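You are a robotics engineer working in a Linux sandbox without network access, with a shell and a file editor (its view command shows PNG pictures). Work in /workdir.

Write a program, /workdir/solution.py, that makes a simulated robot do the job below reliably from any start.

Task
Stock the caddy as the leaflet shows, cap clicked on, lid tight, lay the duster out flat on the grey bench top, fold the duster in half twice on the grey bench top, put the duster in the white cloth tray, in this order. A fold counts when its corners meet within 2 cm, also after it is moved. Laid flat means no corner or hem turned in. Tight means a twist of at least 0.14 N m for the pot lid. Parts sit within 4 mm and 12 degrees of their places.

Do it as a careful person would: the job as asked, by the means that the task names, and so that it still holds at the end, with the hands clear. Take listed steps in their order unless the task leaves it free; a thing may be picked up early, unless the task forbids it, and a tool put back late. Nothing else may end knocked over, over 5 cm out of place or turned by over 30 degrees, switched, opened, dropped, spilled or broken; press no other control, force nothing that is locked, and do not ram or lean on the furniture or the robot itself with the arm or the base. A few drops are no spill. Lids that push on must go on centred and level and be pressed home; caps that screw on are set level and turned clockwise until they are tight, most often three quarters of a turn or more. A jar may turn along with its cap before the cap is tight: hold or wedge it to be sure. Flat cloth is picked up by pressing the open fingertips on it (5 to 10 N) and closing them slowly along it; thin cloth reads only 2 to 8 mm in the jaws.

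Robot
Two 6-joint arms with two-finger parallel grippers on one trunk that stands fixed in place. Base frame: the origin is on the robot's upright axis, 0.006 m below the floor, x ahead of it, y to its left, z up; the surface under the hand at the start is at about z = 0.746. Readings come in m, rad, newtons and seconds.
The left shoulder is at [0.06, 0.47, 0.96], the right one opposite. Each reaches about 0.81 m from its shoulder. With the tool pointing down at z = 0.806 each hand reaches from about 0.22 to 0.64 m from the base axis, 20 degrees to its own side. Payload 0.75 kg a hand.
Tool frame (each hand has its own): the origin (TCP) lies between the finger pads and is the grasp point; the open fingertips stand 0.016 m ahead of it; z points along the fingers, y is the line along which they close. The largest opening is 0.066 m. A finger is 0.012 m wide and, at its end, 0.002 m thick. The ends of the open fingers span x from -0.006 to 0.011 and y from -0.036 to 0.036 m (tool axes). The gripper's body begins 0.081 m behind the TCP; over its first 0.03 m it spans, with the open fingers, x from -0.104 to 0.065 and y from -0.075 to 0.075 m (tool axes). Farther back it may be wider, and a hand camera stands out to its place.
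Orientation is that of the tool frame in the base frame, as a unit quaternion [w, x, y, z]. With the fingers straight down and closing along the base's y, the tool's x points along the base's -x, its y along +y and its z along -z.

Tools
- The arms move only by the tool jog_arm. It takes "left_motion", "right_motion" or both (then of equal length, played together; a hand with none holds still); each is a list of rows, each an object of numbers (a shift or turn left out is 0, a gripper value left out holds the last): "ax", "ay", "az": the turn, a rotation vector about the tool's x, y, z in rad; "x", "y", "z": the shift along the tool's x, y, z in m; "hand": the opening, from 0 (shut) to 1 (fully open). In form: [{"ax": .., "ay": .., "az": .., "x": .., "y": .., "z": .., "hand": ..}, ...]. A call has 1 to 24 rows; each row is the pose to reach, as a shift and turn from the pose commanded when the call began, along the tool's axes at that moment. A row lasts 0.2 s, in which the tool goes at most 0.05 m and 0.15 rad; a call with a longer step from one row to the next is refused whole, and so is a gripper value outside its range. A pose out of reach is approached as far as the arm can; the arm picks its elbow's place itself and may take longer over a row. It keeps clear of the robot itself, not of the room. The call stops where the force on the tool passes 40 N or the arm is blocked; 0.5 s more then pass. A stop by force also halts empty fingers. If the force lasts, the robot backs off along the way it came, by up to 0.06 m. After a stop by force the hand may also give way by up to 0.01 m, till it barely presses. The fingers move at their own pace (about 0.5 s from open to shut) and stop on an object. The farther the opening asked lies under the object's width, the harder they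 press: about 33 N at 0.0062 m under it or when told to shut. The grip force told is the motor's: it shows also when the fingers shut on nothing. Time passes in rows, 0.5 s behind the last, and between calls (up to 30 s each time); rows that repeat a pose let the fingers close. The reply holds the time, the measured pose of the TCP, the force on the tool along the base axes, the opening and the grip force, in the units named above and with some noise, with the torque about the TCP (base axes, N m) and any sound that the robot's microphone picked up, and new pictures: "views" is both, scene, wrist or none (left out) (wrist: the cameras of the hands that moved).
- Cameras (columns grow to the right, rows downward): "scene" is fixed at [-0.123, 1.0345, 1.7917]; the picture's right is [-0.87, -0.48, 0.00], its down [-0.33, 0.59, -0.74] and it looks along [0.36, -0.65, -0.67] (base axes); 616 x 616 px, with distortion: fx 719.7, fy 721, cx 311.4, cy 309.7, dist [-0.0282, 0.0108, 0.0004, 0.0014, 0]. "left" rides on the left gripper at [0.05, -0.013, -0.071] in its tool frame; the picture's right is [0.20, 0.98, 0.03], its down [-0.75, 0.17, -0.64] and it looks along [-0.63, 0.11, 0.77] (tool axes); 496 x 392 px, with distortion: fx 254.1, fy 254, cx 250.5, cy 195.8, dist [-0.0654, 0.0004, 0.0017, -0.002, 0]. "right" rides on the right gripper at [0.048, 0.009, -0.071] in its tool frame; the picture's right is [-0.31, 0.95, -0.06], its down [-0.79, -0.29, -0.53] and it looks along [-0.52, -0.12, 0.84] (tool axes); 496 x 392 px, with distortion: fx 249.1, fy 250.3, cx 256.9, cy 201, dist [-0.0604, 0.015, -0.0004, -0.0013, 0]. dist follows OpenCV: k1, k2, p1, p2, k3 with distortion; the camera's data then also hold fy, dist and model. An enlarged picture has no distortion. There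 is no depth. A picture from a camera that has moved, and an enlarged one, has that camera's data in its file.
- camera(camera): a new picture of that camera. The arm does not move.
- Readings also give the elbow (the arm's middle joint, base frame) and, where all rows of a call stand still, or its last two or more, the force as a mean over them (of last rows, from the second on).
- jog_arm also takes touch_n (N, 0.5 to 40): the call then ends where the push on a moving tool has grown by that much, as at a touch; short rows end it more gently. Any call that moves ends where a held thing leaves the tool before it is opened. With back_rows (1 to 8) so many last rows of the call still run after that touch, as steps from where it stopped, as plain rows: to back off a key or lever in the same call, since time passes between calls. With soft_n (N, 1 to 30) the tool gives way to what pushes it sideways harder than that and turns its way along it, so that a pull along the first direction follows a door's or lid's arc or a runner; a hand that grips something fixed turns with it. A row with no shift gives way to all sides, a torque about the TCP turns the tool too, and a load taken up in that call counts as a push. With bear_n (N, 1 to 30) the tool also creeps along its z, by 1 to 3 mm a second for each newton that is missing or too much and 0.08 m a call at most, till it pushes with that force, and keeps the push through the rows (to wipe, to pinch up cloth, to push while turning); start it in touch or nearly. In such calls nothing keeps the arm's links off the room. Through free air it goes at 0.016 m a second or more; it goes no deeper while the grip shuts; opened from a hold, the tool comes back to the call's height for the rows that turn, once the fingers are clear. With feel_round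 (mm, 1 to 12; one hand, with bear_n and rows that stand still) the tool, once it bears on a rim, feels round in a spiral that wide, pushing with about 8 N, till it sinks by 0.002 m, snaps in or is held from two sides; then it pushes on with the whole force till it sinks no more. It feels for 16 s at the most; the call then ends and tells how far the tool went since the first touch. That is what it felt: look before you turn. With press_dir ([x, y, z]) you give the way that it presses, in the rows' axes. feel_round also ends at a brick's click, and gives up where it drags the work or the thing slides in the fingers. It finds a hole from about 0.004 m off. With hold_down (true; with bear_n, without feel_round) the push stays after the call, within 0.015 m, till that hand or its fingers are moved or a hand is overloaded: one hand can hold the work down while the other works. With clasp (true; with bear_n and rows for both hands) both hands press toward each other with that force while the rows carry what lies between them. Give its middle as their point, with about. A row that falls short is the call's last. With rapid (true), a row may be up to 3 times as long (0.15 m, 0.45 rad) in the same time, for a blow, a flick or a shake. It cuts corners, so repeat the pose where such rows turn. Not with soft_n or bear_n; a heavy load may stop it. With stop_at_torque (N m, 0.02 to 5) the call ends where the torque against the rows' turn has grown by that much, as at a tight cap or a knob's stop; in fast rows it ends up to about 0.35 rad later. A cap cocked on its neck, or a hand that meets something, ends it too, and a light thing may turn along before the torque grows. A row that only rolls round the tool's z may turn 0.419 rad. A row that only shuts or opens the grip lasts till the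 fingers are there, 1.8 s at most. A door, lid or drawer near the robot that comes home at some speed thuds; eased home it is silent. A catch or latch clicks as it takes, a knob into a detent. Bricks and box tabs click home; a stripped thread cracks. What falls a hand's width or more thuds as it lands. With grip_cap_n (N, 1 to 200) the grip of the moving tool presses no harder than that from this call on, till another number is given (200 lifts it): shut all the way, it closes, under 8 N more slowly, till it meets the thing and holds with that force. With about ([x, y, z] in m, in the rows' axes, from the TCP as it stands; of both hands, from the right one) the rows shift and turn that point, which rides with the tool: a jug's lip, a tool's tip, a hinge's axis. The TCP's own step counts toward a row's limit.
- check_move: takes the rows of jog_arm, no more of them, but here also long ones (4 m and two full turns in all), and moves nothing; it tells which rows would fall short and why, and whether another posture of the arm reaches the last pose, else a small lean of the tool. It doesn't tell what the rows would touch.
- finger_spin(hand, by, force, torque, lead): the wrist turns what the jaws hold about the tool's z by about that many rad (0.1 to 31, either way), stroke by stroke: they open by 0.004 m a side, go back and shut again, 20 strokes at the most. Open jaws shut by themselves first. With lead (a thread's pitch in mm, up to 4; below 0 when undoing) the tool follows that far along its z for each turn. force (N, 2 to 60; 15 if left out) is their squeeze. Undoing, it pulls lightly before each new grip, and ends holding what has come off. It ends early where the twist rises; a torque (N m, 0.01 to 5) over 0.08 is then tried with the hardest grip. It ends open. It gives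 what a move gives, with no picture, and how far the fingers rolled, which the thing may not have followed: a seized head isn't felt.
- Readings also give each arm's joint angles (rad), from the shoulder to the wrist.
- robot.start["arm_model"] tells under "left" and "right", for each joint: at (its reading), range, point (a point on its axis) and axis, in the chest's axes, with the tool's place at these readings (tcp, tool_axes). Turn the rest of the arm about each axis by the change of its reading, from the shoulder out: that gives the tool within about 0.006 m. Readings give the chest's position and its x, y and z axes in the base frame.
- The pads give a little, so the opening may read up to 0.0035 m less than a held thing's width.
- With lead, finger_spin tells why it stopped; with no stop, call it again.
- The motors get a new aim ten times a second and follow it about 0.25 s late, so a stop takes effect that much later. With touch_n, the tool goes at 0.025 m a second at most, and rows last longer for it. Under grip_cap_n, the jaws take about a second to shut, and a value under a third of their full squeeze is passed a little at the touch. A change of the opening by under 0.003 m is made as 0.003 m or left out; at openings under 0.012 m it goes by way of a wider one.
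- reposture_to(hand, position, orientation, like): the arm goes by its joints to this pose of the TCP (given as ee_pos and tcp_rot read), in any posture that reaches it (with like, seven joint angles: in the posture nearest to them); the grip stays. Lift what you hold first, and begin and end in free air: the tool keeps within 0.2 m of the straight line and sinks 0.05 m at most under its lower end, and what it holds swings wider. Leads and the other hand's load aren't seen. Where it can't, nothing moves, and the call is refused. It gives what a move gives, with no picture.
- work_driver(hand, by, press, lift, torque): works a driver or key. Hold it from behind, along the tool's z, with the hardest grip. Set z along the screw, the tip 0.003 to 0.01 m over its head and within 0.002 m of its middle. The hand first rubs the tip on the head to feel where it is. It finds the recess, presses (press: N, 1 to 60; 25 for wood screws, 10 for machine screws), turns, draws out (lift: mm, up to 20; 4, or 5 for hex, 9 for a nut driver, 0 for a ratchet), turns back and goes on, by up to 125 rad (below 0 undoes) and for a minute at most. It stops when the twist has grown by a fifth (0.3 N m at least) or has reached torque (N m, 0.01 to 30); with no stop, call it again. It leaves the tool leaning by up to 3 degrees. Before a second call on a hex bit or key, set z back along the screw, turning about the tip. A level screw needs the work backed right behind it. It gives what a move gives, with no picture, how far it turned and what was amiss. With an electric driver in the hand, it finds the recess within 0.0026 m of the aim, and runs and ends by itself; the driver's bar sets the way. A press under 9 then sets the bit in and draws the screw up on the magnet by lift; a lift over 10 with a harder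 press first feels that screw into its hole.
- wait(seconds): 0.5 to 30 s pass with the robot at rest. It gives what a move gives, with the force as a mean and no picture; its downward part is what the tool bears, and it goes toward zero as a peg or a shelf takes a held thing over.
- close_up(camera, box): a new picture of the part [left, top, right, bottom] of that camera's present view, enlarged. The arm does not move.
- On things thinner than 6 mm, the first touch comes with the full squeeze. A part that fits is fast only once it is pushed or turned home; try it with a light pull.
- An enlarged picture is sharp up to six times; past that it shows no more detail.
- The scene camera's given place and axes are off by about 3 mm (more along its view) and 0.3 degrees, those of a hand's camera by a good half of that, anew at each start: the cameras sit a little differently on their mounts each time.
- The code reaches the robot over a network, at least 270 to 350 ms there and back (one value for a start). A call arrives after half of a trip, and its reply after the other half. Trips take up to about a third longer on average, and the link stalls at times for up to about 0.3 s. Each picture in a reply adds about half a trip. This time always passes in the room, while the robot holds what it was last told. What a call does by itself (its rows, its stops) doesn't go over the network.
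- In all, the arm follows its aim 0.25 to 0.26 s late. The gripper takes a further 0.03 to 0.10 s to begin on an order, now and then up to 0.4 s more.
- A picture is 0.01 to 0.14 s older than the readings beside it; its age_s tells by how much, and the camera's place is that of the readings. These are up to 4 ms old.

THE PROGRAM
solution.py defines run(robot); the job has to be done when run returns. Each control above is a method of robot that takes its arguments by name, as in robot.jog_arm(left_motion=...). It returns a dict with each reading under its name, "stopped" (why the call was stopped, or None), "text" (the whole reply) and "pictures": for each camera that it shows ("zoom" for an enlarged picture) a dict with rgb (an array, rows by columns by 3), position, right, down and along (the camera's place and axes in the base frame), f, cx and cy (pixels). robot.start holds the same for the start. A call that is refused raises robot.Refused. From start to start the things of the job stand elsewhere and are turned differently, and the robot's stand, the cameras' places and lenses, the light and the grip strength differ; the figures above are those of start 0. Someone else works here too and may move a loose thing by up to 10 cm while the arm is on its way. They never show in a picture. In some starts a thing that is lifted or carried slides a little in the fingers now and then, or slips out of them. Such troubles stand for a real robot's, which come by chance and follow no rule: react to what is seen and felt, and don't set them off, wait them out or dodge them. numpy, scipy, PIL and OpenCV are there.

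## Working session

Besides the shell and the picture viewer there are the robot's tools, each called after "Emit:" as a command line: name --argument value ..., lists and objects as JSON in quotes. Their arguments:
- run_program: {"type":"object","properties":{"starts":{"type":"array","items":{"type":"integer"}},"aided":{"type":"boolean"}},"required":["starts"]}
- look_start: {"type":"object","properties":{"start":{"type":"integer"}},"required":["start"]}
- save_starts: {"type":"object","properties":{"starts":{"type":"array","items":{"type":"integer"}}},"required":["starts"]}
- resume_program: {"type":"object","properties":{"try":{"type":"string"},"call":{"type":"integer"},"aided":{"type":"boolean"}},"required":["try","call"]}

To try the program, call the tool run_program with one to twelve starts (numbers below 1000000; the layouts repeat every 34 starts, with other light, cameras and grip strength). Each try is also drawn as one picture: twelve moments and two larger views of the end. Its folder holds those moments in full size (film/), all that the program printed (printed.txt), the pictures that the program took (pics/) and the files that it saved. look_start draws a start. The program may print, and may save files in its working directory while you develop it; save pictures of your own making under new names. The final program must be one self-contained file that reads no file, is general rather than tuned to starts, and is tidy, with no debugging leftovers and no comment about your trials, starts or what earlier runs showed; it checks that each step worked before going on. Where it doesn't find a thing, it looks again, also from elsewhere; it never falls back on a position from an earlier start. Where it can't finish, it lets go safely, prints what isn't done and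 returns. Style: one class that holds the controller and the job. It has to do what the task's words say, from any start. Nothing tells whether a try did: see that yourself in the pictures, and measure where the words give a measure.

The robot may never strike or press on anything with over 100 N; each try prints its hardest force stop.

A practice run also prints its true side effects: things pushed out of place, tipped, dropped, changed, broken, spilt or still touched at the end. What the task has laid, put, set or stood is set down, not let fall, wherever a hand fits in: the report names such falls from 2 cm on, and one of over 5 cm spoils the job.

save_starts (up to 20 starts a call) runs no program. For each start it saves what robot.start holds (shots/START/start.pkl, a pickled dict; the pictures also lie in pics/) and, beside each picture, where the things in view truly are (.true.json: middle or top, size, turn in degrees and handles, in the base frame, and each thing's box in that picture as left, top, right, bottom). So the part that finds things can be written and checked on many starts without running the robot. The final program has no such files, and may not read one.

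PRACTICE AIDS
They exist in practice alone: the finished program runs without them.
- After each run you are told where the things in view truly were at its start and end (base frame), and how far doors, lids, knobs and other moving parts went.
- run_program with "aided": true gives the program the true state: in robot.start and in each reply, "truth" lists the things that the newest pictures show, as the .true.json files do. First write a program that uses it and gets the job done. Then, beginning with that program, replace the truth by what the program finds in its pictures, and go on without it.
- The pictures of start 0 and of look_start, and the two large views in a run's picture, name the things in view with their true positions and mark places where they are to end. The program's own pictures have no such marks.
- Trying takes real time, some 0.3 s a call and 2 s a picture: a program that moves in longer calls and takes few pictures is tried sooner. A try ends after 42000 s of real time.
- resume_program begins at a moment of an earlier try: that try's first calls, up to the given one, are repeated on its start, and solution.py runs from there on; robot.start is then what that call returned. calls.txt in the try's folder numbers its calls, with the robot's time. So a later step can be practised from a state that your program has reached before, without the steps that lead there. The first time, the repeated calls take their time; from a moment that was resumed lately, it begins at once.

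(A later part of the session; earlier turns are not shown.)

View /workdir/tmp/a.png

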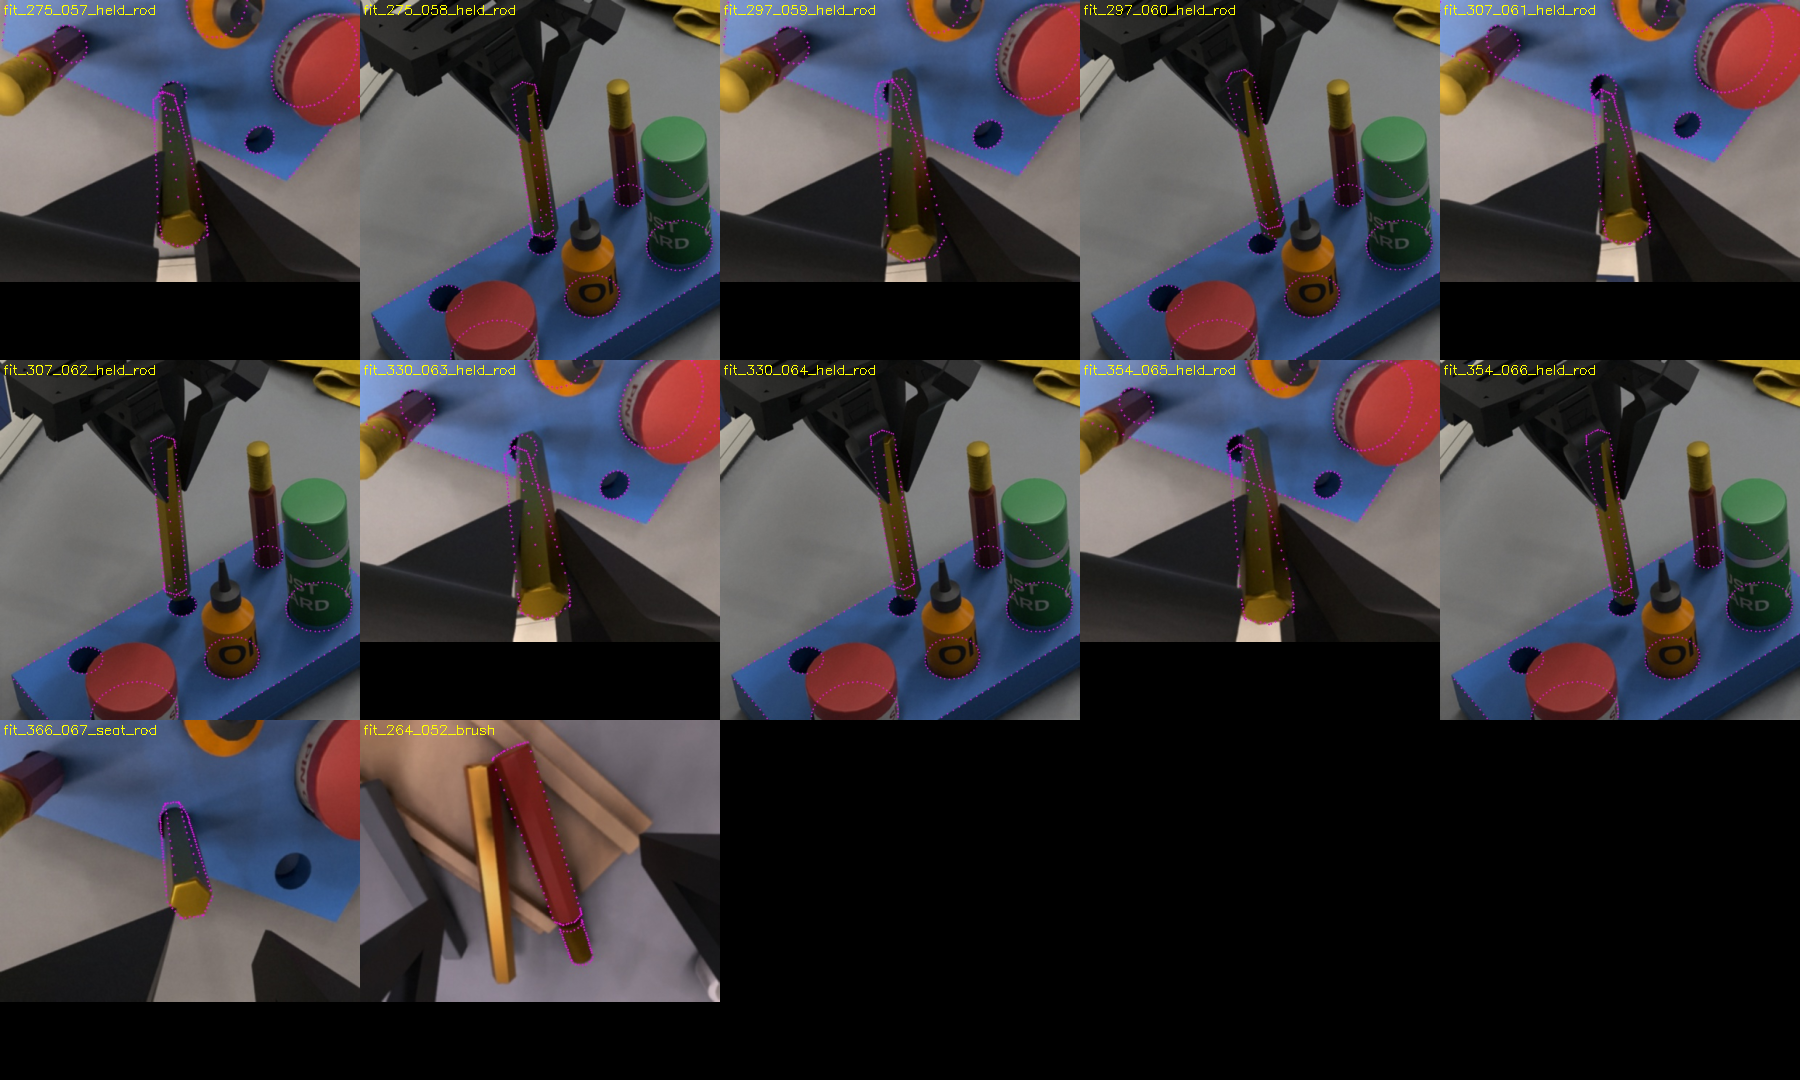

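```bash
cd /workdir && wc -l src/*.py && cat src/10_head.py src/20_vision.py
```

```text
  270 src/10_head.py
  380 src/20_vision.py
  180 src/30_control.py
   82 src/35_plan.py
  230 src/40_look.py
  156 src/50_find.py
  402 src/60_stock.py
   75 src/90_job.py
 1775 total
"""Stock the mould care caddy, then spread, fold and put away the duster.

All lengths are in metres and all poses are 4 x 4 matrices.  The work frame is
the base frame as the scene camera sees it; both arms are calibrated into it by
looking at the caddy, whose shape is known.
"""
import itertools

import cv2
import numpy as np
from scipy import ndimage
from scipy.optimize import least_squares

EX, EY, UP = np.eye(3)
HANDS = ("left", "right")
OTHER = {"left": "right", "right": "left"}

# The arms.  The left one counts its three rolling joints the other way round.
SENSE = {"left": -1.0, "right": 1.0}
SHOULDER = {"left": np.array([0.06, 0.47, 0.96]), "right": np.array([0.06, -0.47, 0.96])}
UPPER_ARM, FOREARM, HAND_LENGTH, ELBOW_SET = 0.30586, 0.3, 0.19975, 0.19595
JOINTS = [0, 1, 3, 4, 5, 6]
JOINT_LOW = np.array([-2.2, -1.2, 0.5, -2.85, 0.22, -2.85])
JOINT_HIGH = np.array([2.2, 1.14, 2.6, 2.85, 2.0, 2.85])
JOINT_SPARE = np.array([0.5, 0.075, 0.15, 0.18, 0.15, 0.18])
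FRICTION_LAG = np.array([0.0025, 0.012, 0.0075, 0.005, 0.004, 0.0035])
GRAVITY_LAG = np.array([0.0, 0.01, 0.008, 0.0, 0.003, 0.0])
STIFFNESS = np.array([150.0, 265.0, 227.0, 78.0, 37.0, 10.0])
PLATFORM_EDGE = 0.21
OPENING = 0.066
TIP = 0.016
TIPS = np.array([0.003, 0.0, TIP])
PADS = np.array([0.003, 0.0, 0.01])

# The things.  Each has its origin in the middle of its foot and z along its axis.
BENCH_HEIGHT = 0.74
BENCH_SIZE = (1.18, 0.68)
TRAY_SIZE = (0.24, 0.19, 0.025)
REST_SIZE = (0.08, 0.13, 0.012)
LEAFLET_WIDTH = 0.42
LEAFLET_RISE = np.array([0.0, 0.146, 0.267])
CADDY_SIZE = (0.19, 0.096, 0.03)
BOXES = {"caddy": CADDY_SIZE, "tray": TRAY_SIZE, "rest": REST_SIZE, "duster": (0.19, 0.19, 0.055)}
HOLES = {"pot": (0.058, 0.018, 0.023), "oil": (-0.005, 0.018, 0.01485),
         "can": (-0.064, 0.018, 0.01835), "stone": (0.058, -0.031, 0.00935),
         "rod": (-0.005, -0.031, 0.00785), "brush": (-0.064, -0.031, 0.00835)}
RADIUS = {"can": 0.0175, "oil": 0.014, "pot": 0.022, "cap": 0.0175, "lid": 0.0235,
          "brush": 0.007, "rod": 0.006, "stone": 0.006}
HEIGHT = {"can": 0.101, "oil": 0.1, "pot": 0.052, "cap": 0.027, "lid": 0.0125,
          "brush": 0.112, "rod": 0.11, "stone": 0.1}
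GRIP_AT = {"can": 0.064, "oil": 0.046, "pot": 0.037, "cap": 0.014, "lid": 0.009,
           "brush": 0.072, "rod": 0.086, "stone": 0.078}
LOW_GRIP_AT = {"brush": 0.038, "rod": 0.048, "stone": 0.042}
# The parts in the leaflet's order: their hole, and the heights of their foot when it
# is home, when it meets the rim and when it is clear of what it goes into or onto.
SEATS = {"can": ("can", 0.007, 0.03, 0.03), "oil": ("oil", 0.007, 0.03, 0.03),
         "pot": ("pot", 0.007, 0.03, 0.03), "cap": ("can", 0.087, 0.094, 0.108),
         "lid": ("pot", 0.0535, 0.059, 0.059), "brush": ("brush", 0.007, 0.03, 0.03),
         "rod": ("rod", 0.007, 0.03, 0.03), "stone": ("stone", 0.007, 0.03, 0.03)}
STANDING = ("leaflet", "duster", "tray", "rest", "lid", "cap", "can", "oil", "pot")
LEANS = (0.0, 0.2, -0.2, 0.35, -0.4, 0.5, 0.65, 0.8, 0.95)
# Coloured bands: radius, from, to, colour, whether the lower and the upper face have it too.
BANDS = {"can": [(0.0176, 0.025, 0.074, "green", False, False), (0.005, 0.101, 0.101, "any", False, True)],
         "oil": [(0.014, 0.001, 0.058, "orange", True, True)],
         "pot": [(0.017, 0.052, 0.052, "yellow", False, True)],
         "cap": [(0.0175, 0.0, 0.0265, "green", True, True)],
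         "lid": [(0.0235, 0.0, 0.012, "red", True, True)]}
# The bars: number of sides, length of the sided part, its colour.
BARS = {"brush": (8, 0.08, "red"), "rod": (6, 0.11, "brass"), "stone": (4, 0.1, "slate")}
BRISTLES = [(0.0062, 0.086, 0.112, "brass", False, True)]
# Colours after white balance: hue and its tolerance in degrees, least saturation.
HUES = {"blue": (216, 26, 0.28), "green": (136, 32, 0.2), "red": (1, 22, 0.33),
        "orange": (28, 19, 0.38), "yellow": (42, 21, 0.3), "wood": (34, 24, 0.2), "brass": (42, 21, 0.56),
        "cloth": (38, 30, 0.3)}
LOOK_ALIKES = (("can", "cap"), ("oil", "pot", "duster", "rest", "rod"), ("lid", "brush"))


# ---------------------------------------------------------------- geometry

def unit(v):
    v = np.asarray(v, float)
    return v / (np.linalg.norm(v, axis=-1, keepdims=True) + 1e-12)


def length(v):
    return np.linalg.norm(v, axis=-1)


def flat(v):
    return np.asarray(v) * [1.0, 1.0, 0.0]


def bearing(v):
    return np.arctan2(v[1], v[0])


def heading(angle):
    return np.stack([np.cos(angle), np.sin(angle), np.zeros_like(angle, float)], -1)


def wrap(angle):
    return (angle + np.pi) % (2 * np.pi) - np.pi


def ramp(value, start, end):
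    return np.clip((value - start) / (end - start), 0.0, 1.0)


def turn(vector):
    return cv2.Rodrigues(np.array(vector, float))[0]


def turn_vector(rotation):
    axis = (rotation - rotation.T)[[2, 0, 1], [1, 2, 0]] / 2
    cosine = (np.trace(rotation) - 1) / 2
    if cosine < -0.9:
        return cv2.Rodrigues(np.array(rotation))[0].ravel()
    return unit(axis) * np.arctan2(length(axis), cosine) if length(axis) > 1e-4 else axis


def about_z(angle):
    c, s = np.cos(angle), np.sin(angle)
    return np.array([[c, -s, 0.0], [s, c, 0.0], [0.0, 0.0, 1.0]])


def about_y(angle):
    c, s = np.cos(angle), np.sin(angle)
    return np.array([[c, 0.0, s], [0.0, 1.0, 0.0], [-s, 0.0, c]])


def swing(start, end):
    """The shortest rotation that takes one direction to another."""
    axis = np.cross(unit(start), unit(end))
    return turn(unit(axis) * np.arctan2(length(axis), unit(start) @ unit(end)))


def pose(rotation, place):
    result = np.eye(4)
    result[:3, :3], result[:3, 3] = rotation, place
    return result


def inverse(frame):
    return pose(frame[:3, :3].T, -frame[:3, 3] @ frame[:3, :3])


def carry(frame, points):
    return np.asarray(points) @ frame[:3, :3].T + frame[:3, 3]


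def shifted(frame, by):
    return pose(frame[:3, :3], frame[:3, 3] + by)


def hinge(rotation, pivot):
    return pose(rotation, pivot - rotation @ pivot)


def nudge(six):
    return pose(turn(six[:3]), six[3:6])


def six_of(frame):
    return np.r_[turn_vector(frame[:3, :3]), frame[:3, 3]]


def between(start, end, part):
    return start @ nudge(part * six_of(inverse(start) @ end))


def pointing_down(yaw, lean=0.0, toward=None):
    """A tool orientation: the camera faces along yaw, the fingers lean toward a bearing."""
    side = np.cross(heading(yaw if toward is None else toward), UP)
    return turn(lean * side) @ about_z(yaw) @ np.diag([-1.0, 1.0, -1.0])


def box_corners(size):
    """The corners of a box that stands on the origin, the upper four first, clockwise."""
    signs = [(1, 1), (1, -1), (-1, -1), (-1, 1)]
    return np.array([[x / 2, y / 2, z] for z in (1, 0) for x, y in signs]) * size


def segment_gap(points, start, end):
    along = end - start
    part = np.clip(((points - start) * along).sum(-1) / ((along ** 2).sum(-1) + 1e-12), 0, 1)
    return length(points - start - part[..., None] * along)


def arm_frames(hand, q):
    """The elbow's place and the tool's pose at these joint angles."""
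    sense = SENSE[hand]
    waist = about_z(sense * q[0])
    forearm = waist @ about_y(q[1] + q[2])
    tool = forearm @ about_z(sense * q[3]) @ about_y(q[4]) @ about_z(sense * q[5])
    elbow = SHOULDER[hand] + UPPER_ARM * waist @ about_y(q[1] + ELBOW_SET)[:, 2]
    return elbow, pose(tool, elbow + FOREARM * forearm[:, 2] + HAND_LENGTH * tool[:, 2])


def forward(hand, q):
    return arm_frames(hand, q)[1]


def backward(hand, tool):
    """Joint angles for a tool pose, elbow up; out of reach the arm comes out straight."""
    sense = SENSE[hand]
    wrist = tool[:3, 3] - HAND_LENGTH * tool[:3, 2] - SHOULDER[hand]
    cosine = (wrist @ wrist - UPPER_ARM ** 2 - FOREARM ** 2) / (2 * UPPER_ARM * FOREARM)
    bend = np.arccos(min(max(cosine, -1.0), 1.0))
    rise = (np.arctan2(np.hypot(wrist[0], wrist[1]), wrist[2])
            - np.arctan2(FOREARM * np.sin(bend), UPPER_ARM + FOREARM * np.cos(bend)))
    rest = (about_z(bearing(wrist)) @ about_y(rise + bend)).T @ tool[:3, :3]
    return np.array([sense * bearing(wrist), rise - ELBOW_SET, bend + ELBOW_SET,
                     sense * bearing(rest[:, 2]), np.arccos(min(max(rest[2, 2], -1.0), 1.0)),
                     sense * np.arctan2(rest[2, 1], -rest[2, 0])])


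def joint_rates(hand, q, point=(0.0, 0.0, 0.0)):
    """How the tool turns, and a point that rides with it moves, with each joint."""
    here = forward(hand, q)
    moved = [forward(hand, q + 1e-5 * step) for step in np.eye(6)]
    return np.array([np.r_[turn_vector(tool[:3, :3] @ here[:3, :3].T), carry(tool, point) - carry(here, point)]
                     for tool in moved]).T / 1e-5


def joint_room(q):
    """How far a posture stays inside the range that the arm works well in."""
    return min((q - JOINT_LOW).min(), (JOINT_HIGH - q).min())


def hand_points(width):
    """Points on the hand's surface, in tool axes, at this opening."""
    finger = [(0.0, 0.0, 0.016), (0.007, 0.002, 0.016), (-0.005, 0.005, 0.007), (0.01, 0.005, 0.007),
              (-0.009, 0.01, -0.003), (0.012, 0.01, -0.003), (0.0, 0.011, -0.003), (0.0, 0.02, -0.02),
              (-0.017, 0.018, -0.02), (0.016, 0.018, -0.02), (-0.017, 0.004, -0.02), (0.016, 0.004, -0.02),
              (-0.026, 0.026, -0.04), (0.027, 0.026, -0.04), (-0.026, 0.007, -0.04), (0.027, 0.007, -0.04),
              (0.0, 0.028, -0.045), (-0.02, 0.028, -0.06), (0.02, 0.028, -0.06)]
    half = ([(x, y + width / 2, z) for x, y, z in finger]
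            + list(itertools.product((-0.022, 0.0, 0.022), (0.0, 0.025, 0.05, 0.076), (-0.073, -0.098)))
            + list(itertools.product((0.045, 0.064), (0.0, 0.027), (-0.072, -0.09)))
            + [(x, y, z) for y in (0.0, 0.025) for x, z in
               [(-0.04, -0.086), (-0.07, -0.112), (-0.09, -0.103), (-0.106, -0.096), (-0.116, -0.118),
                (-0.075, -0.137), (-0.035, -0.17), (0.03, -0.17)]])
    return np.vstack([half, np.array(half) * [1, -1, 1]])


def grip_of(along, lean, ahead=0.0):
    """The pose in the tool's frame of a thing that is held so far from its foot, at this lean."""
    rotation = about_y(lean) @ np.diag([-1.0, 1.0, -1.0])
    return pose(rotation, PADS + ahead * UP - along * rotation[:, 2])


def body_points(name):
    """Points on the surface of a round thing."""
    ring = RADIUS[name] * heading(np.arange(8) * np.pi / 4)
    return np.vstack([ring + part * HEIGHT[name] * UP for part in (0.0, 0.25, 0.5, 0.75, 1.0)])


def distance_to(name, frame, points):
    """How far points are from a thing; below zero inside it."""
    x, y, z = carry(inverse(frame), points).T
    if name in RADIUS:
        radius = RADIUS[name] - (name == "oil") * 0.009 * ramp(z, 0.062, 0.082)
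        gaps = [np.hypot(x, y) - radius, z - HEIGHT[name], -z]
    elif name == "leaflet":
        slope = unit(LEAFLET_RISE)
        gaps = [np.abs(x) - LEAFLET_WIDTH / 2, z * slope[1] - y * slope[2] - 0.005, z - LEAFLET_RISE[2]]
    else:
        size = BOXES[name]
        gaps = [np.abs(x) - size[0] / 2, np.abs(y) - size[1] / 2, z - size[2]]
    return np.linalg.norm(np.maximum(gaps, 0), axis=0) + np.minimum(np.max(gaps, 0), 0)

# ---------------------------------------------------------------- pictures

def camera_pose(picture):
    left, _, right = np.linalg.svd(np.array([picture["right"], picture["down"], picture["along"]]).T)
    return pose(left @ right, picture["position"])


def make_view(picture, frame, grey):
    """A picture freed of distortion and scaled so that the bench is about (1, 1, 1)."""
    lens = np.array([[picture["f"], 0, picture["cx"]],
                     [0, picture.get("fy", picture["f"]), picture["cy"]], [0, 0, 1]])
    image = np.ascontiguousarray(picture["rgb"])
    if "dist" in picture:
        image = cv2.undistort(image, lens, np.array(picture["dist"], float))
    image = cv2.GaussianBlur((image / grey).astype(np.float32), (0, 0), 0.8)
    return {"frame": frame, "eye": frame[:3, 3], "lens": lens, "image": image,
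            "hsv": cv2.cvtColor(image, cv2.COLOR_RGB2HSV), "size": np.array(image.shape[1::-1])}


def project(view, points):
    seen = (np.asarray(points) - view["eye"]) @ view["frame"][:3, :3] @ view["lens"].T
    return seen[..., :2] / np.maximum(seen[..., 2:], 1e-6)


def sight_lines(view, pixels):
    pixels = np.asarray(pixels, float)
    ones = np.ones(pixels.shape[:-1] + (1,))
    return np.concatenate([pixels, ones], -1) @ np.linalg.inv(view["lens"]).T @ view["frame"][:3, :3].T


def on_level(view, pixels, height):
    lines = sight_lines(view, pixels)
    return view["eye"] + lines * (height - view["eye"][2]) / np.minimum(lines[..., 2:], -1e-3)


def in_picture(view, pixels, margin=2):
    return ((pixels >= margin) & (pixels < view["size"] - margin)).all(-1)


def sample(image, pixels):
    """The image at an array of pixel positions; 0 outside of it."""
    count = pixels.size // 2
    table = np.resize(np.clip(pixels, -9, 9999).astype(np.float32), (count // 256 + 1, 256, 2))
    values = cv2.remap(image, table, None, cv2.INTER_LINEAR).reshape(-1, *image.shape[2:])
    return values[:count].reshape(pixels.shape[:-1] + image.shape[2:])


def tint(view, colour):
    """How well each pixel fits a colour, from 0 to 1."""
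    if colour not in view:
        hue, saturation, value = cv2.split(view["hsv"])
        if colour == "black":
            share = ramp(value, 0.48, 0.34) * ramp(saturation * value, 0.14, 0.08)
        elif colour == "light":
            share = 2 * np.clip(value * (1 - saturation) - 0.8, 0, 1)
        elif colour == "grey":
            share = ramp(value, 0.45, 0.62) * ramp(saturation, 0.2, 0.1)
        elif colour == "slate":
            share = ramp(value, 0.08, 0.16) * ramp(value, 1.25, 1.05) * ramp(saturation, 0.3, 0.15)
        else:
            middle, spread, least = HUES[colour]
            saturation = saturation + 0.3 * np.maximum(value - 1.5, 0)
            share = (ramp(np.abs((hue - middle + 180) % 360 - 180), spread + 4, spread - 4)
                     * ramp(saturation, least - 0.07, least + 0.07) * ramp(saturation * value, 0.03, 0.08))
            if colour == "blue":
                share = share * saturation * value
                strong = share[share > 0.15]
                share = np.minimum(share / (np.percentile(strong, 80) if strong.size > 30 else 1.0), 1.2)
        view[colour] = share.astype(np.float32)
    return view[colour]


def level_grid(centre, half, cell):
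    """Points on a level square; the first index runs along y, the second along x."""
    steps = np.arange(-round(half / cell), round(half / cell) + 1) * cell
    x, y = np.meshgrid(steps, steps)
    return np.stack([x, y, 0 * x], -1) + centre


def match_pattern(chart, grid, pattern, half, yaws, allowed=True):
< truncated lines 362-387 >
...(size[:2])))


def bench_pattern(x, y):
    out = outside_box(x, y, BENCH_SIZE)
    return np.where(out < 0, 1.0 * (out > -0.06), -1.0 * (out < 0.04) * (y < 0.2))


def line_outline(start, end, colour, step=0.002):
    parts = np.linspace(0.04, 0.96, max(2, int(length(end - start) / step)))[:, None]
    return start + parts * (end - start), np.tile(unit(end - start), (len(parts), 1)), colour


def arc_outline(centre, radius, start, end, colour, step=0.002):
    angles = np.linspace(start, end, max(4, int(abs(end - start) * radius / step)), endpoint=False)
    return centre + radius * heading(angles), heading(angles + np.sign(end - start) * np.pi / 2), colour


def frame_outline(corners, colour):
    return [line_outline(corners[i], corners[(i - 1) % 4], colour, 0.004) for i in range(4)]


def caddy_outline(eye):
    """Edges are given as points, directions and the colour that the eye sees on their left."""
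    return ([arc_outline(np.array([x, y, CADDY_SIZE[2]]), r, 2 * np.pi, 0, "blue", 0.0025)
             for x, y, r in HOLES.values()] + frame_outline(box_corners(CADDY_SIZE), "blue"))


def band_outline(bands, eye):
    """The borders of coloured bands round the z axis, as they are seen from the eye."""
    edges = []
    for radius, low, high, colour, low_face, high_face in bands:
        front = bearing(eye)
        half = np.arccos(min(1.0, radius / (np.hypot(eye[0], eye[1]) + 1e-9)))
        left, right = front - half, front + half
        wall = half > 0.1 and high > low
        if wall:
            edges.append(line_outline(radius * heading(right) + low * UP, radius * heading(right) + high * UP, colour))
            edges.append(line_outline(radius * heading(left) + high * UP, radius * heading(left) + low * UP, colour))
        if high_face and eye[2] > high:
            edges.append(arc_outline(high * UP, radius, right, (left if wall else right) + 2 * np.pi, colour))
        elif wall:
            edges.append(arc_outline(high * UP, radius, right, left, colour))
        if low_face and eye[2] < low:
            edges.append(arc_outline(low * UP, radius, left, right - 2 * np.pi, colour))
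        elif wall:
            edges.append(arc_outline(low * UP, radius, left, right, colour))
    return edges


def bar_outline(name, eye):
    """The edges of a bar that are seen from the eye; two of its sides face along y."""
    sides, high, colour = BARS[name]
    angles = np.pi / 2 + np.arange(sides) * 2 * np.pi / sides
    seen = heading(angles) @ eye > RADIUS[name] + 0.02 * length(eye)
    low = RADIUS[name] / np.cos(np.pi / sides) * heading(angles - np.pi / sides)
    top, edges = low + high * UP, band_outline(BRISTLES, eye) if name == "brush" else []
    for i in range(sides):
        after = (i + 1) % sides
        if seen[i - 1] and not seen[i]:
            edges.append(line_outline(low[i], top[i], colour, 0.004))
        elif seen[i] and not seen[i - 1]:
            edges.append(line_outline(top[i], low[i], colour, 0.004))
        elif seen[i] and sides < 8:
            edges.append(line_outline(top[i], low[i], "any", 0.0015 * sides))
        if seen[i] != (eye[2] > high):
            edges.append(line_outline(*top[[after, i] if seen[i] else [i, after]], colour, 0.001))
        if seen[i] != (eye[2] < 0):
            edges.append(line_outline(*low[[i, after] if seen[i] else [after, i]], colour, 0.001))
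    return edges


def outline_of(name):
    """The function that gives a thing's edges for a place of the eye."""
    if name in BANDS:
        return lambda eye: band_outline(BANDS[name], eye)
    if name in BARS:
        return lambda eye: bar_outline(name, eye)
    if name == "caddy":
        return caddy_outline
    if name == "leaflet":
        board = np.array([EX, unit(LEAFLET_RISE), 0 * UP])
        edges = (frame_outline((box_corners((0.138, 0.069, 0)) + [0.13, 0.0655, 0]) @ board, "blue") * 2
                 + frame_outline(box_corners((LEAFLET_WIDTH, length(LEAFLET_RISE), 0)) @ board
                                 + LEAFLET_RISE / 2, "any"))
    elif name == "tray":
        edges = frame_outline(box_corners(TRAY_SIZE), "light")
    else:
        edges = frame_outline(box_corners(REST_SIZE), "wood")
    return lambda eye: edges


def likely_poses(view, outline, centres, yaws, gap):
    """The poses, the best first, at which an outline has its colours inside and not outside."""
    tiles = np.unique(np.round(centres[:, 0] / 0.1) * 1000 + np.round(centres[:, 1] / 0.1), return_inverse=True)[1]
    found = []
    for tile, yaw in itertools.product(np.unique(tiles), yaws):
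        spots, rotation = centres[tiles == tile], about_z(yaw)
        eye = (view["eye"] - spots.mean(0)) @ rotation
        edges = outline(eye)
        stride = max(1, sum(len(edge[0]) for edge in edges) // 45)
        scores = []
        for points, directions, colour in edges:
            across = gap * unit(np.cross(eye - points, directions))
            pixels = [project(view, spots[:, None] + side[::stride] @ rotation.T)
                      for side in (points + across, points - across)]
            inner, outer = (sample(view["image"] if colour == "any" else tint(view, colour), side) for side in pixels)
            step = 3 * length(inner - outer) if colour == "any" else inner - outer
            scores.append(np.clip(step * (3 if colour in ("light", "blue") else 1), -1, 1)
                          * in_picture(view, pixels[0]) * in_picture(view, pixels[1]))
        score = np.hstack(scores).mean(1) if scores else np.zeros(1)
        found.append((score.max(), pose(rotation, spots[score.argmax()])))
    distinct = []
    for score, frame in sorted(found, key=lambda entry: -entry[0])[:200]:
        if all(length(frame[:3, 3] - other[:3, 3]) > 0.025 for _, other in distinct):
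            distinct.append((score, frame))
    return distinct


def contrast(first, second):
    """How plainly two colours differ, from 0 to 1."""
    step = length(first - second) / (0.3 + 0.2 * length(first + second))
    return step / (step + 0.12)


def agreement(view, outline, frames, gap):
    """For each of some like poses, how well an outline lies on edges with its colours inside."""
    eye, scores = carry(inverse(frames[0]), view["eye"]), [np.zeros((len(frames), 1))]
    gap = max(gap, 1.2 * length(eye) / view["lens"][0, 0])
    for points, directions, colour in outline(eye):
        across = gap * unit(np.cross(eye - points, directions))
        inner, outer = (project(view, side @ frames[:, :3, :3].transpose(0, 2, 1) + frames[:, None, :3, 3])
                        for side in (points + across, points - across))
        score = contrast(sample(view["image"], inner), sample(view["image"], outer))
        if colour != "any":
            score *= sample(tint(view, colour), inner)
        if colour in HUES:
            score *= 1 - 0.7 * sample(tint(view, colour), outer)
        scores.append(score * in_picture(view, inner) * in_picture(view, outer))
    return np.hstack(scores).mean(1)


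def polish(views, outline, start, spread, pivot):
    """Search at random round a pose for the one that agrees best with some views: (score, pose)."""
    random, to_pivot = np.random.default_rng(0), pose(np.eye(3), pivot)
    middle, shape = np.zeros(6), np.eye(6)
    for gap in (0.003, 0.0025, 0.002, 0.0015, 0.0012, 0.001, 0.0008, 0.0007, 0.0007):
        draws = middle + np.vstack([np.zeros(6), random.normal(size=(200, 6)) @ np.linalg.cholesky(shape).T])
        frames = start @ to_pivot @ np.array([nudge(draw * spread) for draw in draws]) @ inverse(to_pivot)
        scores = np.mean([agreement(view, outline, frames, gap) for view in views], 0)
        order = np.argsort(0.002 * (draws ** 2).sum(1) - scores)
        best = draws[order[:20]]
        middle, shape = best.mean(0), 0.15 * shape + 0.85 * np.cov(best.T)
    return scores[order[0]], frames[order[0]]


def lying_poses(view, name, centre, half):
    """Likely poses, the best first, of a bar that lies near a place."""
    _, high, colour = BARS[name]
    cell, found = 0.0016, []
    local = level_grid(np.zeros(3), half + high / 2, cell)
    long, wide = round(high / 2 / cell), round(1.15 * RADIUS[name] / cell)
    for yaw in np.arange(0, np.pi, 0.06):
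        grid = local @ about_z(yaw).T + centre
        pixels = project(view, grid)
        chart, share = sample(view["image"], pixels), sample(tint(view, colour), pixels)
        borders = []
        for axis, offset, run, play in ((0, wide, (2 * long, 1), (3, 1)), (1, long, (1, wide + 1), (1, 9))):
            for way in (-1, 1):
                edge = contrast(np.roll(chart, 1, axis), np.roll(chart, -1, axis)) * np.roll(share, way, axis)
                edge *= 1 - 0.7 * np.roll(share, -2 * way, axis) * (colour in HUES)
                borders.append(np.roll(cv2.dilate(cv2.blur(edge, run), np.ones(play)), -way * offset, axis))
        score = ((borders[0] * borders[1]) ** 2 * borders[2] * borders[3]).clip(0) ** (1 / 6)
        score *= cv2.blur(share, (2 * long, wide + 1)) * (length(local) < half)
        for _ in range(3):
            middle = grid[np.unravel_index(score.argmax(), score.shape)]
            found.append((score.max(), yaw, middle))
            score *= length(grid - middle) > 0.015
    distinct = []
    for score, yaw, middle in sorted(found, key=lambda entry: -entry[0]):
        if len(distinct) < 4 and all(length(middle - carry(other, high / 2 * UP)) > 0.012 for _, other in distinct):
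            rotations = [about_z(yaw + way) @ about_y(np.pi / 2) @ about_z(np.pi / 2) for way in (0, np.pi)]
            frames = [pose(rotation, middle - high / 2 * rotation[:, 2]) for rotation in rotations]
            ends = [sample(tint(view, "brass"), project(view, carry(frame, np.outer([0.09, 0.098, 0.106], UP)))).sum()
                    for frame in frames]
            distinct.append((score, frames[np.argmax(ends)]))
    return distinct


def trace_edges(view, frame, edges, reach):
    """Look across each model edge for the true one.

    Gives the model points, the normals of the planes through the eye and the
    edges found, and a weight that is 0 where nothing was found.
    """
    local = np.vstack([edge[0] for edge in edges])
    colours = np.concatenate([[edge[2]] * len(edge[0]) for edge in edges])
    points = carry(frame, local)
    pixels = project(view, points)
    along = unit(project(view, points + 1e-4 * np.vstack([edge[1] for edge in edges]) @ frame[:3, :3].T) - pixels)
    outward = np.stack([-along[:, 1], along[:, 0]], -1)
    span = max(2.5, reach * view["lens"][0, 0] / np.median(length(points - view["eye"])))
    step = max(0.5, span / 30)
    gap = max(1, round(2.0 / step))
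    count = int(span / step)
    offsets = np.arange(-count - gap, count + gap + 1) * step
    across = pixels[:, None] + offsets[:, None] * outward[:, None]
    slope = length(np.gradient(sample(view["image"], across), axis=1))[:, gap:-gap] / min(step, 1.0)
    score = np.sqrt(slope)
    for colour in set(colours) - {"any", "slate"}:
        share = sample(tint(view, colour), across[colours == colour])
        score[colours == colour] *= ramp(share[:, :-2 * gap] - share[:, 2 * gap:], 0.03, 0.5)
    offsets = offsets[gap:-gap]
    best = (score * (1 - 0.4 * (offsets / span) ** 2)).argmax(1)
    rows = np.arange(len(best))
    near = slope * (np.abs(offsets - offsets[best][:, None]) <= max(2.5, step))
    near = np.maximum(near - 0.6 * near.max(1, keepdims=True), 1e-12)
    found = pixels + outward * ((near * offsets).sum(1) / near.sum(1))[:, None]
    weight = ramp(score[rows, best], 0.08, 0.16) * in_picture(view, found, 4)
    planes = unit(np.cross(sight_lines(view, found), sight_lines(view, found + along)))
    return local, planes, weight


def fit_pose(views, outline, start, spread, reaches, pivot=(0.0, 0.0, 0.0), noise=0.001):
    """Fit a thing's pose to its edges in some views.

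    spread tells how far the pose may be from start: three turns about the pivot
    and three shifts, in the thing's own axes.  Gives the pose, for each view the
    share of the outline that was found, and the information matrix.
    """
    six, spread = np.zeros(6), np.maximum(spread, 1e-6)
    to_pivot = pose(np.eye(3), pivot)
    frame, shares, information = start, [0.0] * len(views), np.eye(6)
    for reach in reaches:
        traces = []
        for index, view in enumerate(views):
            edges = outline(carry(inverse(frame), view["eye"]))
            if edges:
                traces.append((index, view, *trace_edges(view, frame, edges, reach)))
        for _ in range(4):
            information, pull = np.diag(spread ** -2.0), -six / spread ** 2
            for index, view, local, planes, weight in traces:
                error = ((carry(frame, local) - view["eye"]) * planes).sum(1)
                pixel = length(frame[:3, 3] - view["eye"]) / view["lens"][0, 0]
                shares[index] = np.mean((weight > 0.3) & (np.abs(error) < 0.0005 + 0.7 * pixel))
                weight = weight / (1 + (error / (0.3 * reach + 0.3 * pixel)) ** 2) ** 2 / noise ** 2
                normals = planes @ frame[:3, :3]
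                rates = np.hstack([np.cross(local - pivot, normals), normals])
                information += rates.T @ (rates * weight[:, None])
                pull -= rates.T @ (weight * error)
            six = six + np.linalg.solve(information, pull)
            frame = start @ to_pivot @ nudge(six) @ inverse(to_pivot)
    return frame, np.array(shares), information


def align_caddy(view, guess):
    """The caddy's pose in a view whose own orientation may be some degrees off."""
    chart = cv2.resize(np.minimum(tint(view, "blue"), 1), None, fx=0.25, fy=0.25, interpolation=cv2.INTER_AREA)
    pixels = np.stack(np.meshgrid(np.arange(chart.shape[1]), np.arange(chart.shape[0])), -1) * 4 + 1.5
    middle = carry(guess, CADDY_SIZE[2] * UP) - view["eye"]
    centred = hinge(swing(middle, sight_lines(view, view["size"] / 2)), view["eye"])
    lines, pad, trials = sight_lines(view, pixels), 60, []
    for roll, nearer in itertools.product(np.arange(-4, 5) * 0.045, (-0.02, 0.0, 0.02)):
        frame = centred @ hinge(turn(unit(middle) * roll), view["eye"]) @ shifted(guess, unit(middle) * nearer)
        eye, local = carry(inverse(frame), view["eye"]), lines @ frame[:3, :3]
        spots = eye + local * (CADDY_SIZE[2] - eye[2]) / np.minimum(local[..., 2:], -1e-3)
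        weights = caddy_pattern(spots[..., 0], spots[..., 1]).astype(np.float32)
        _, score, _, corner = cv2.minMaxLoc(cv2.matchTemplate(np.pad(chart - 0.4, pad), weights, cv2.TM_CCORR))
        ends = sight_lines(view, [view["size"] / 2, view["size"] / 2 + 4 * (np.array(corner) - pad)])
        trials.append((score, hinge(swing(*ends), view["eye"]) @ frame))
    start = max(trials, key=lambda trial: trial[0])[1]
    return fit_pose([view], caddy_outline, start, [0.05] * 3 + [0.02] * 3,
                    (0.006, 0.004, 0.003, 0.002, 0.001, 0.0005), noise=0.0002)
```

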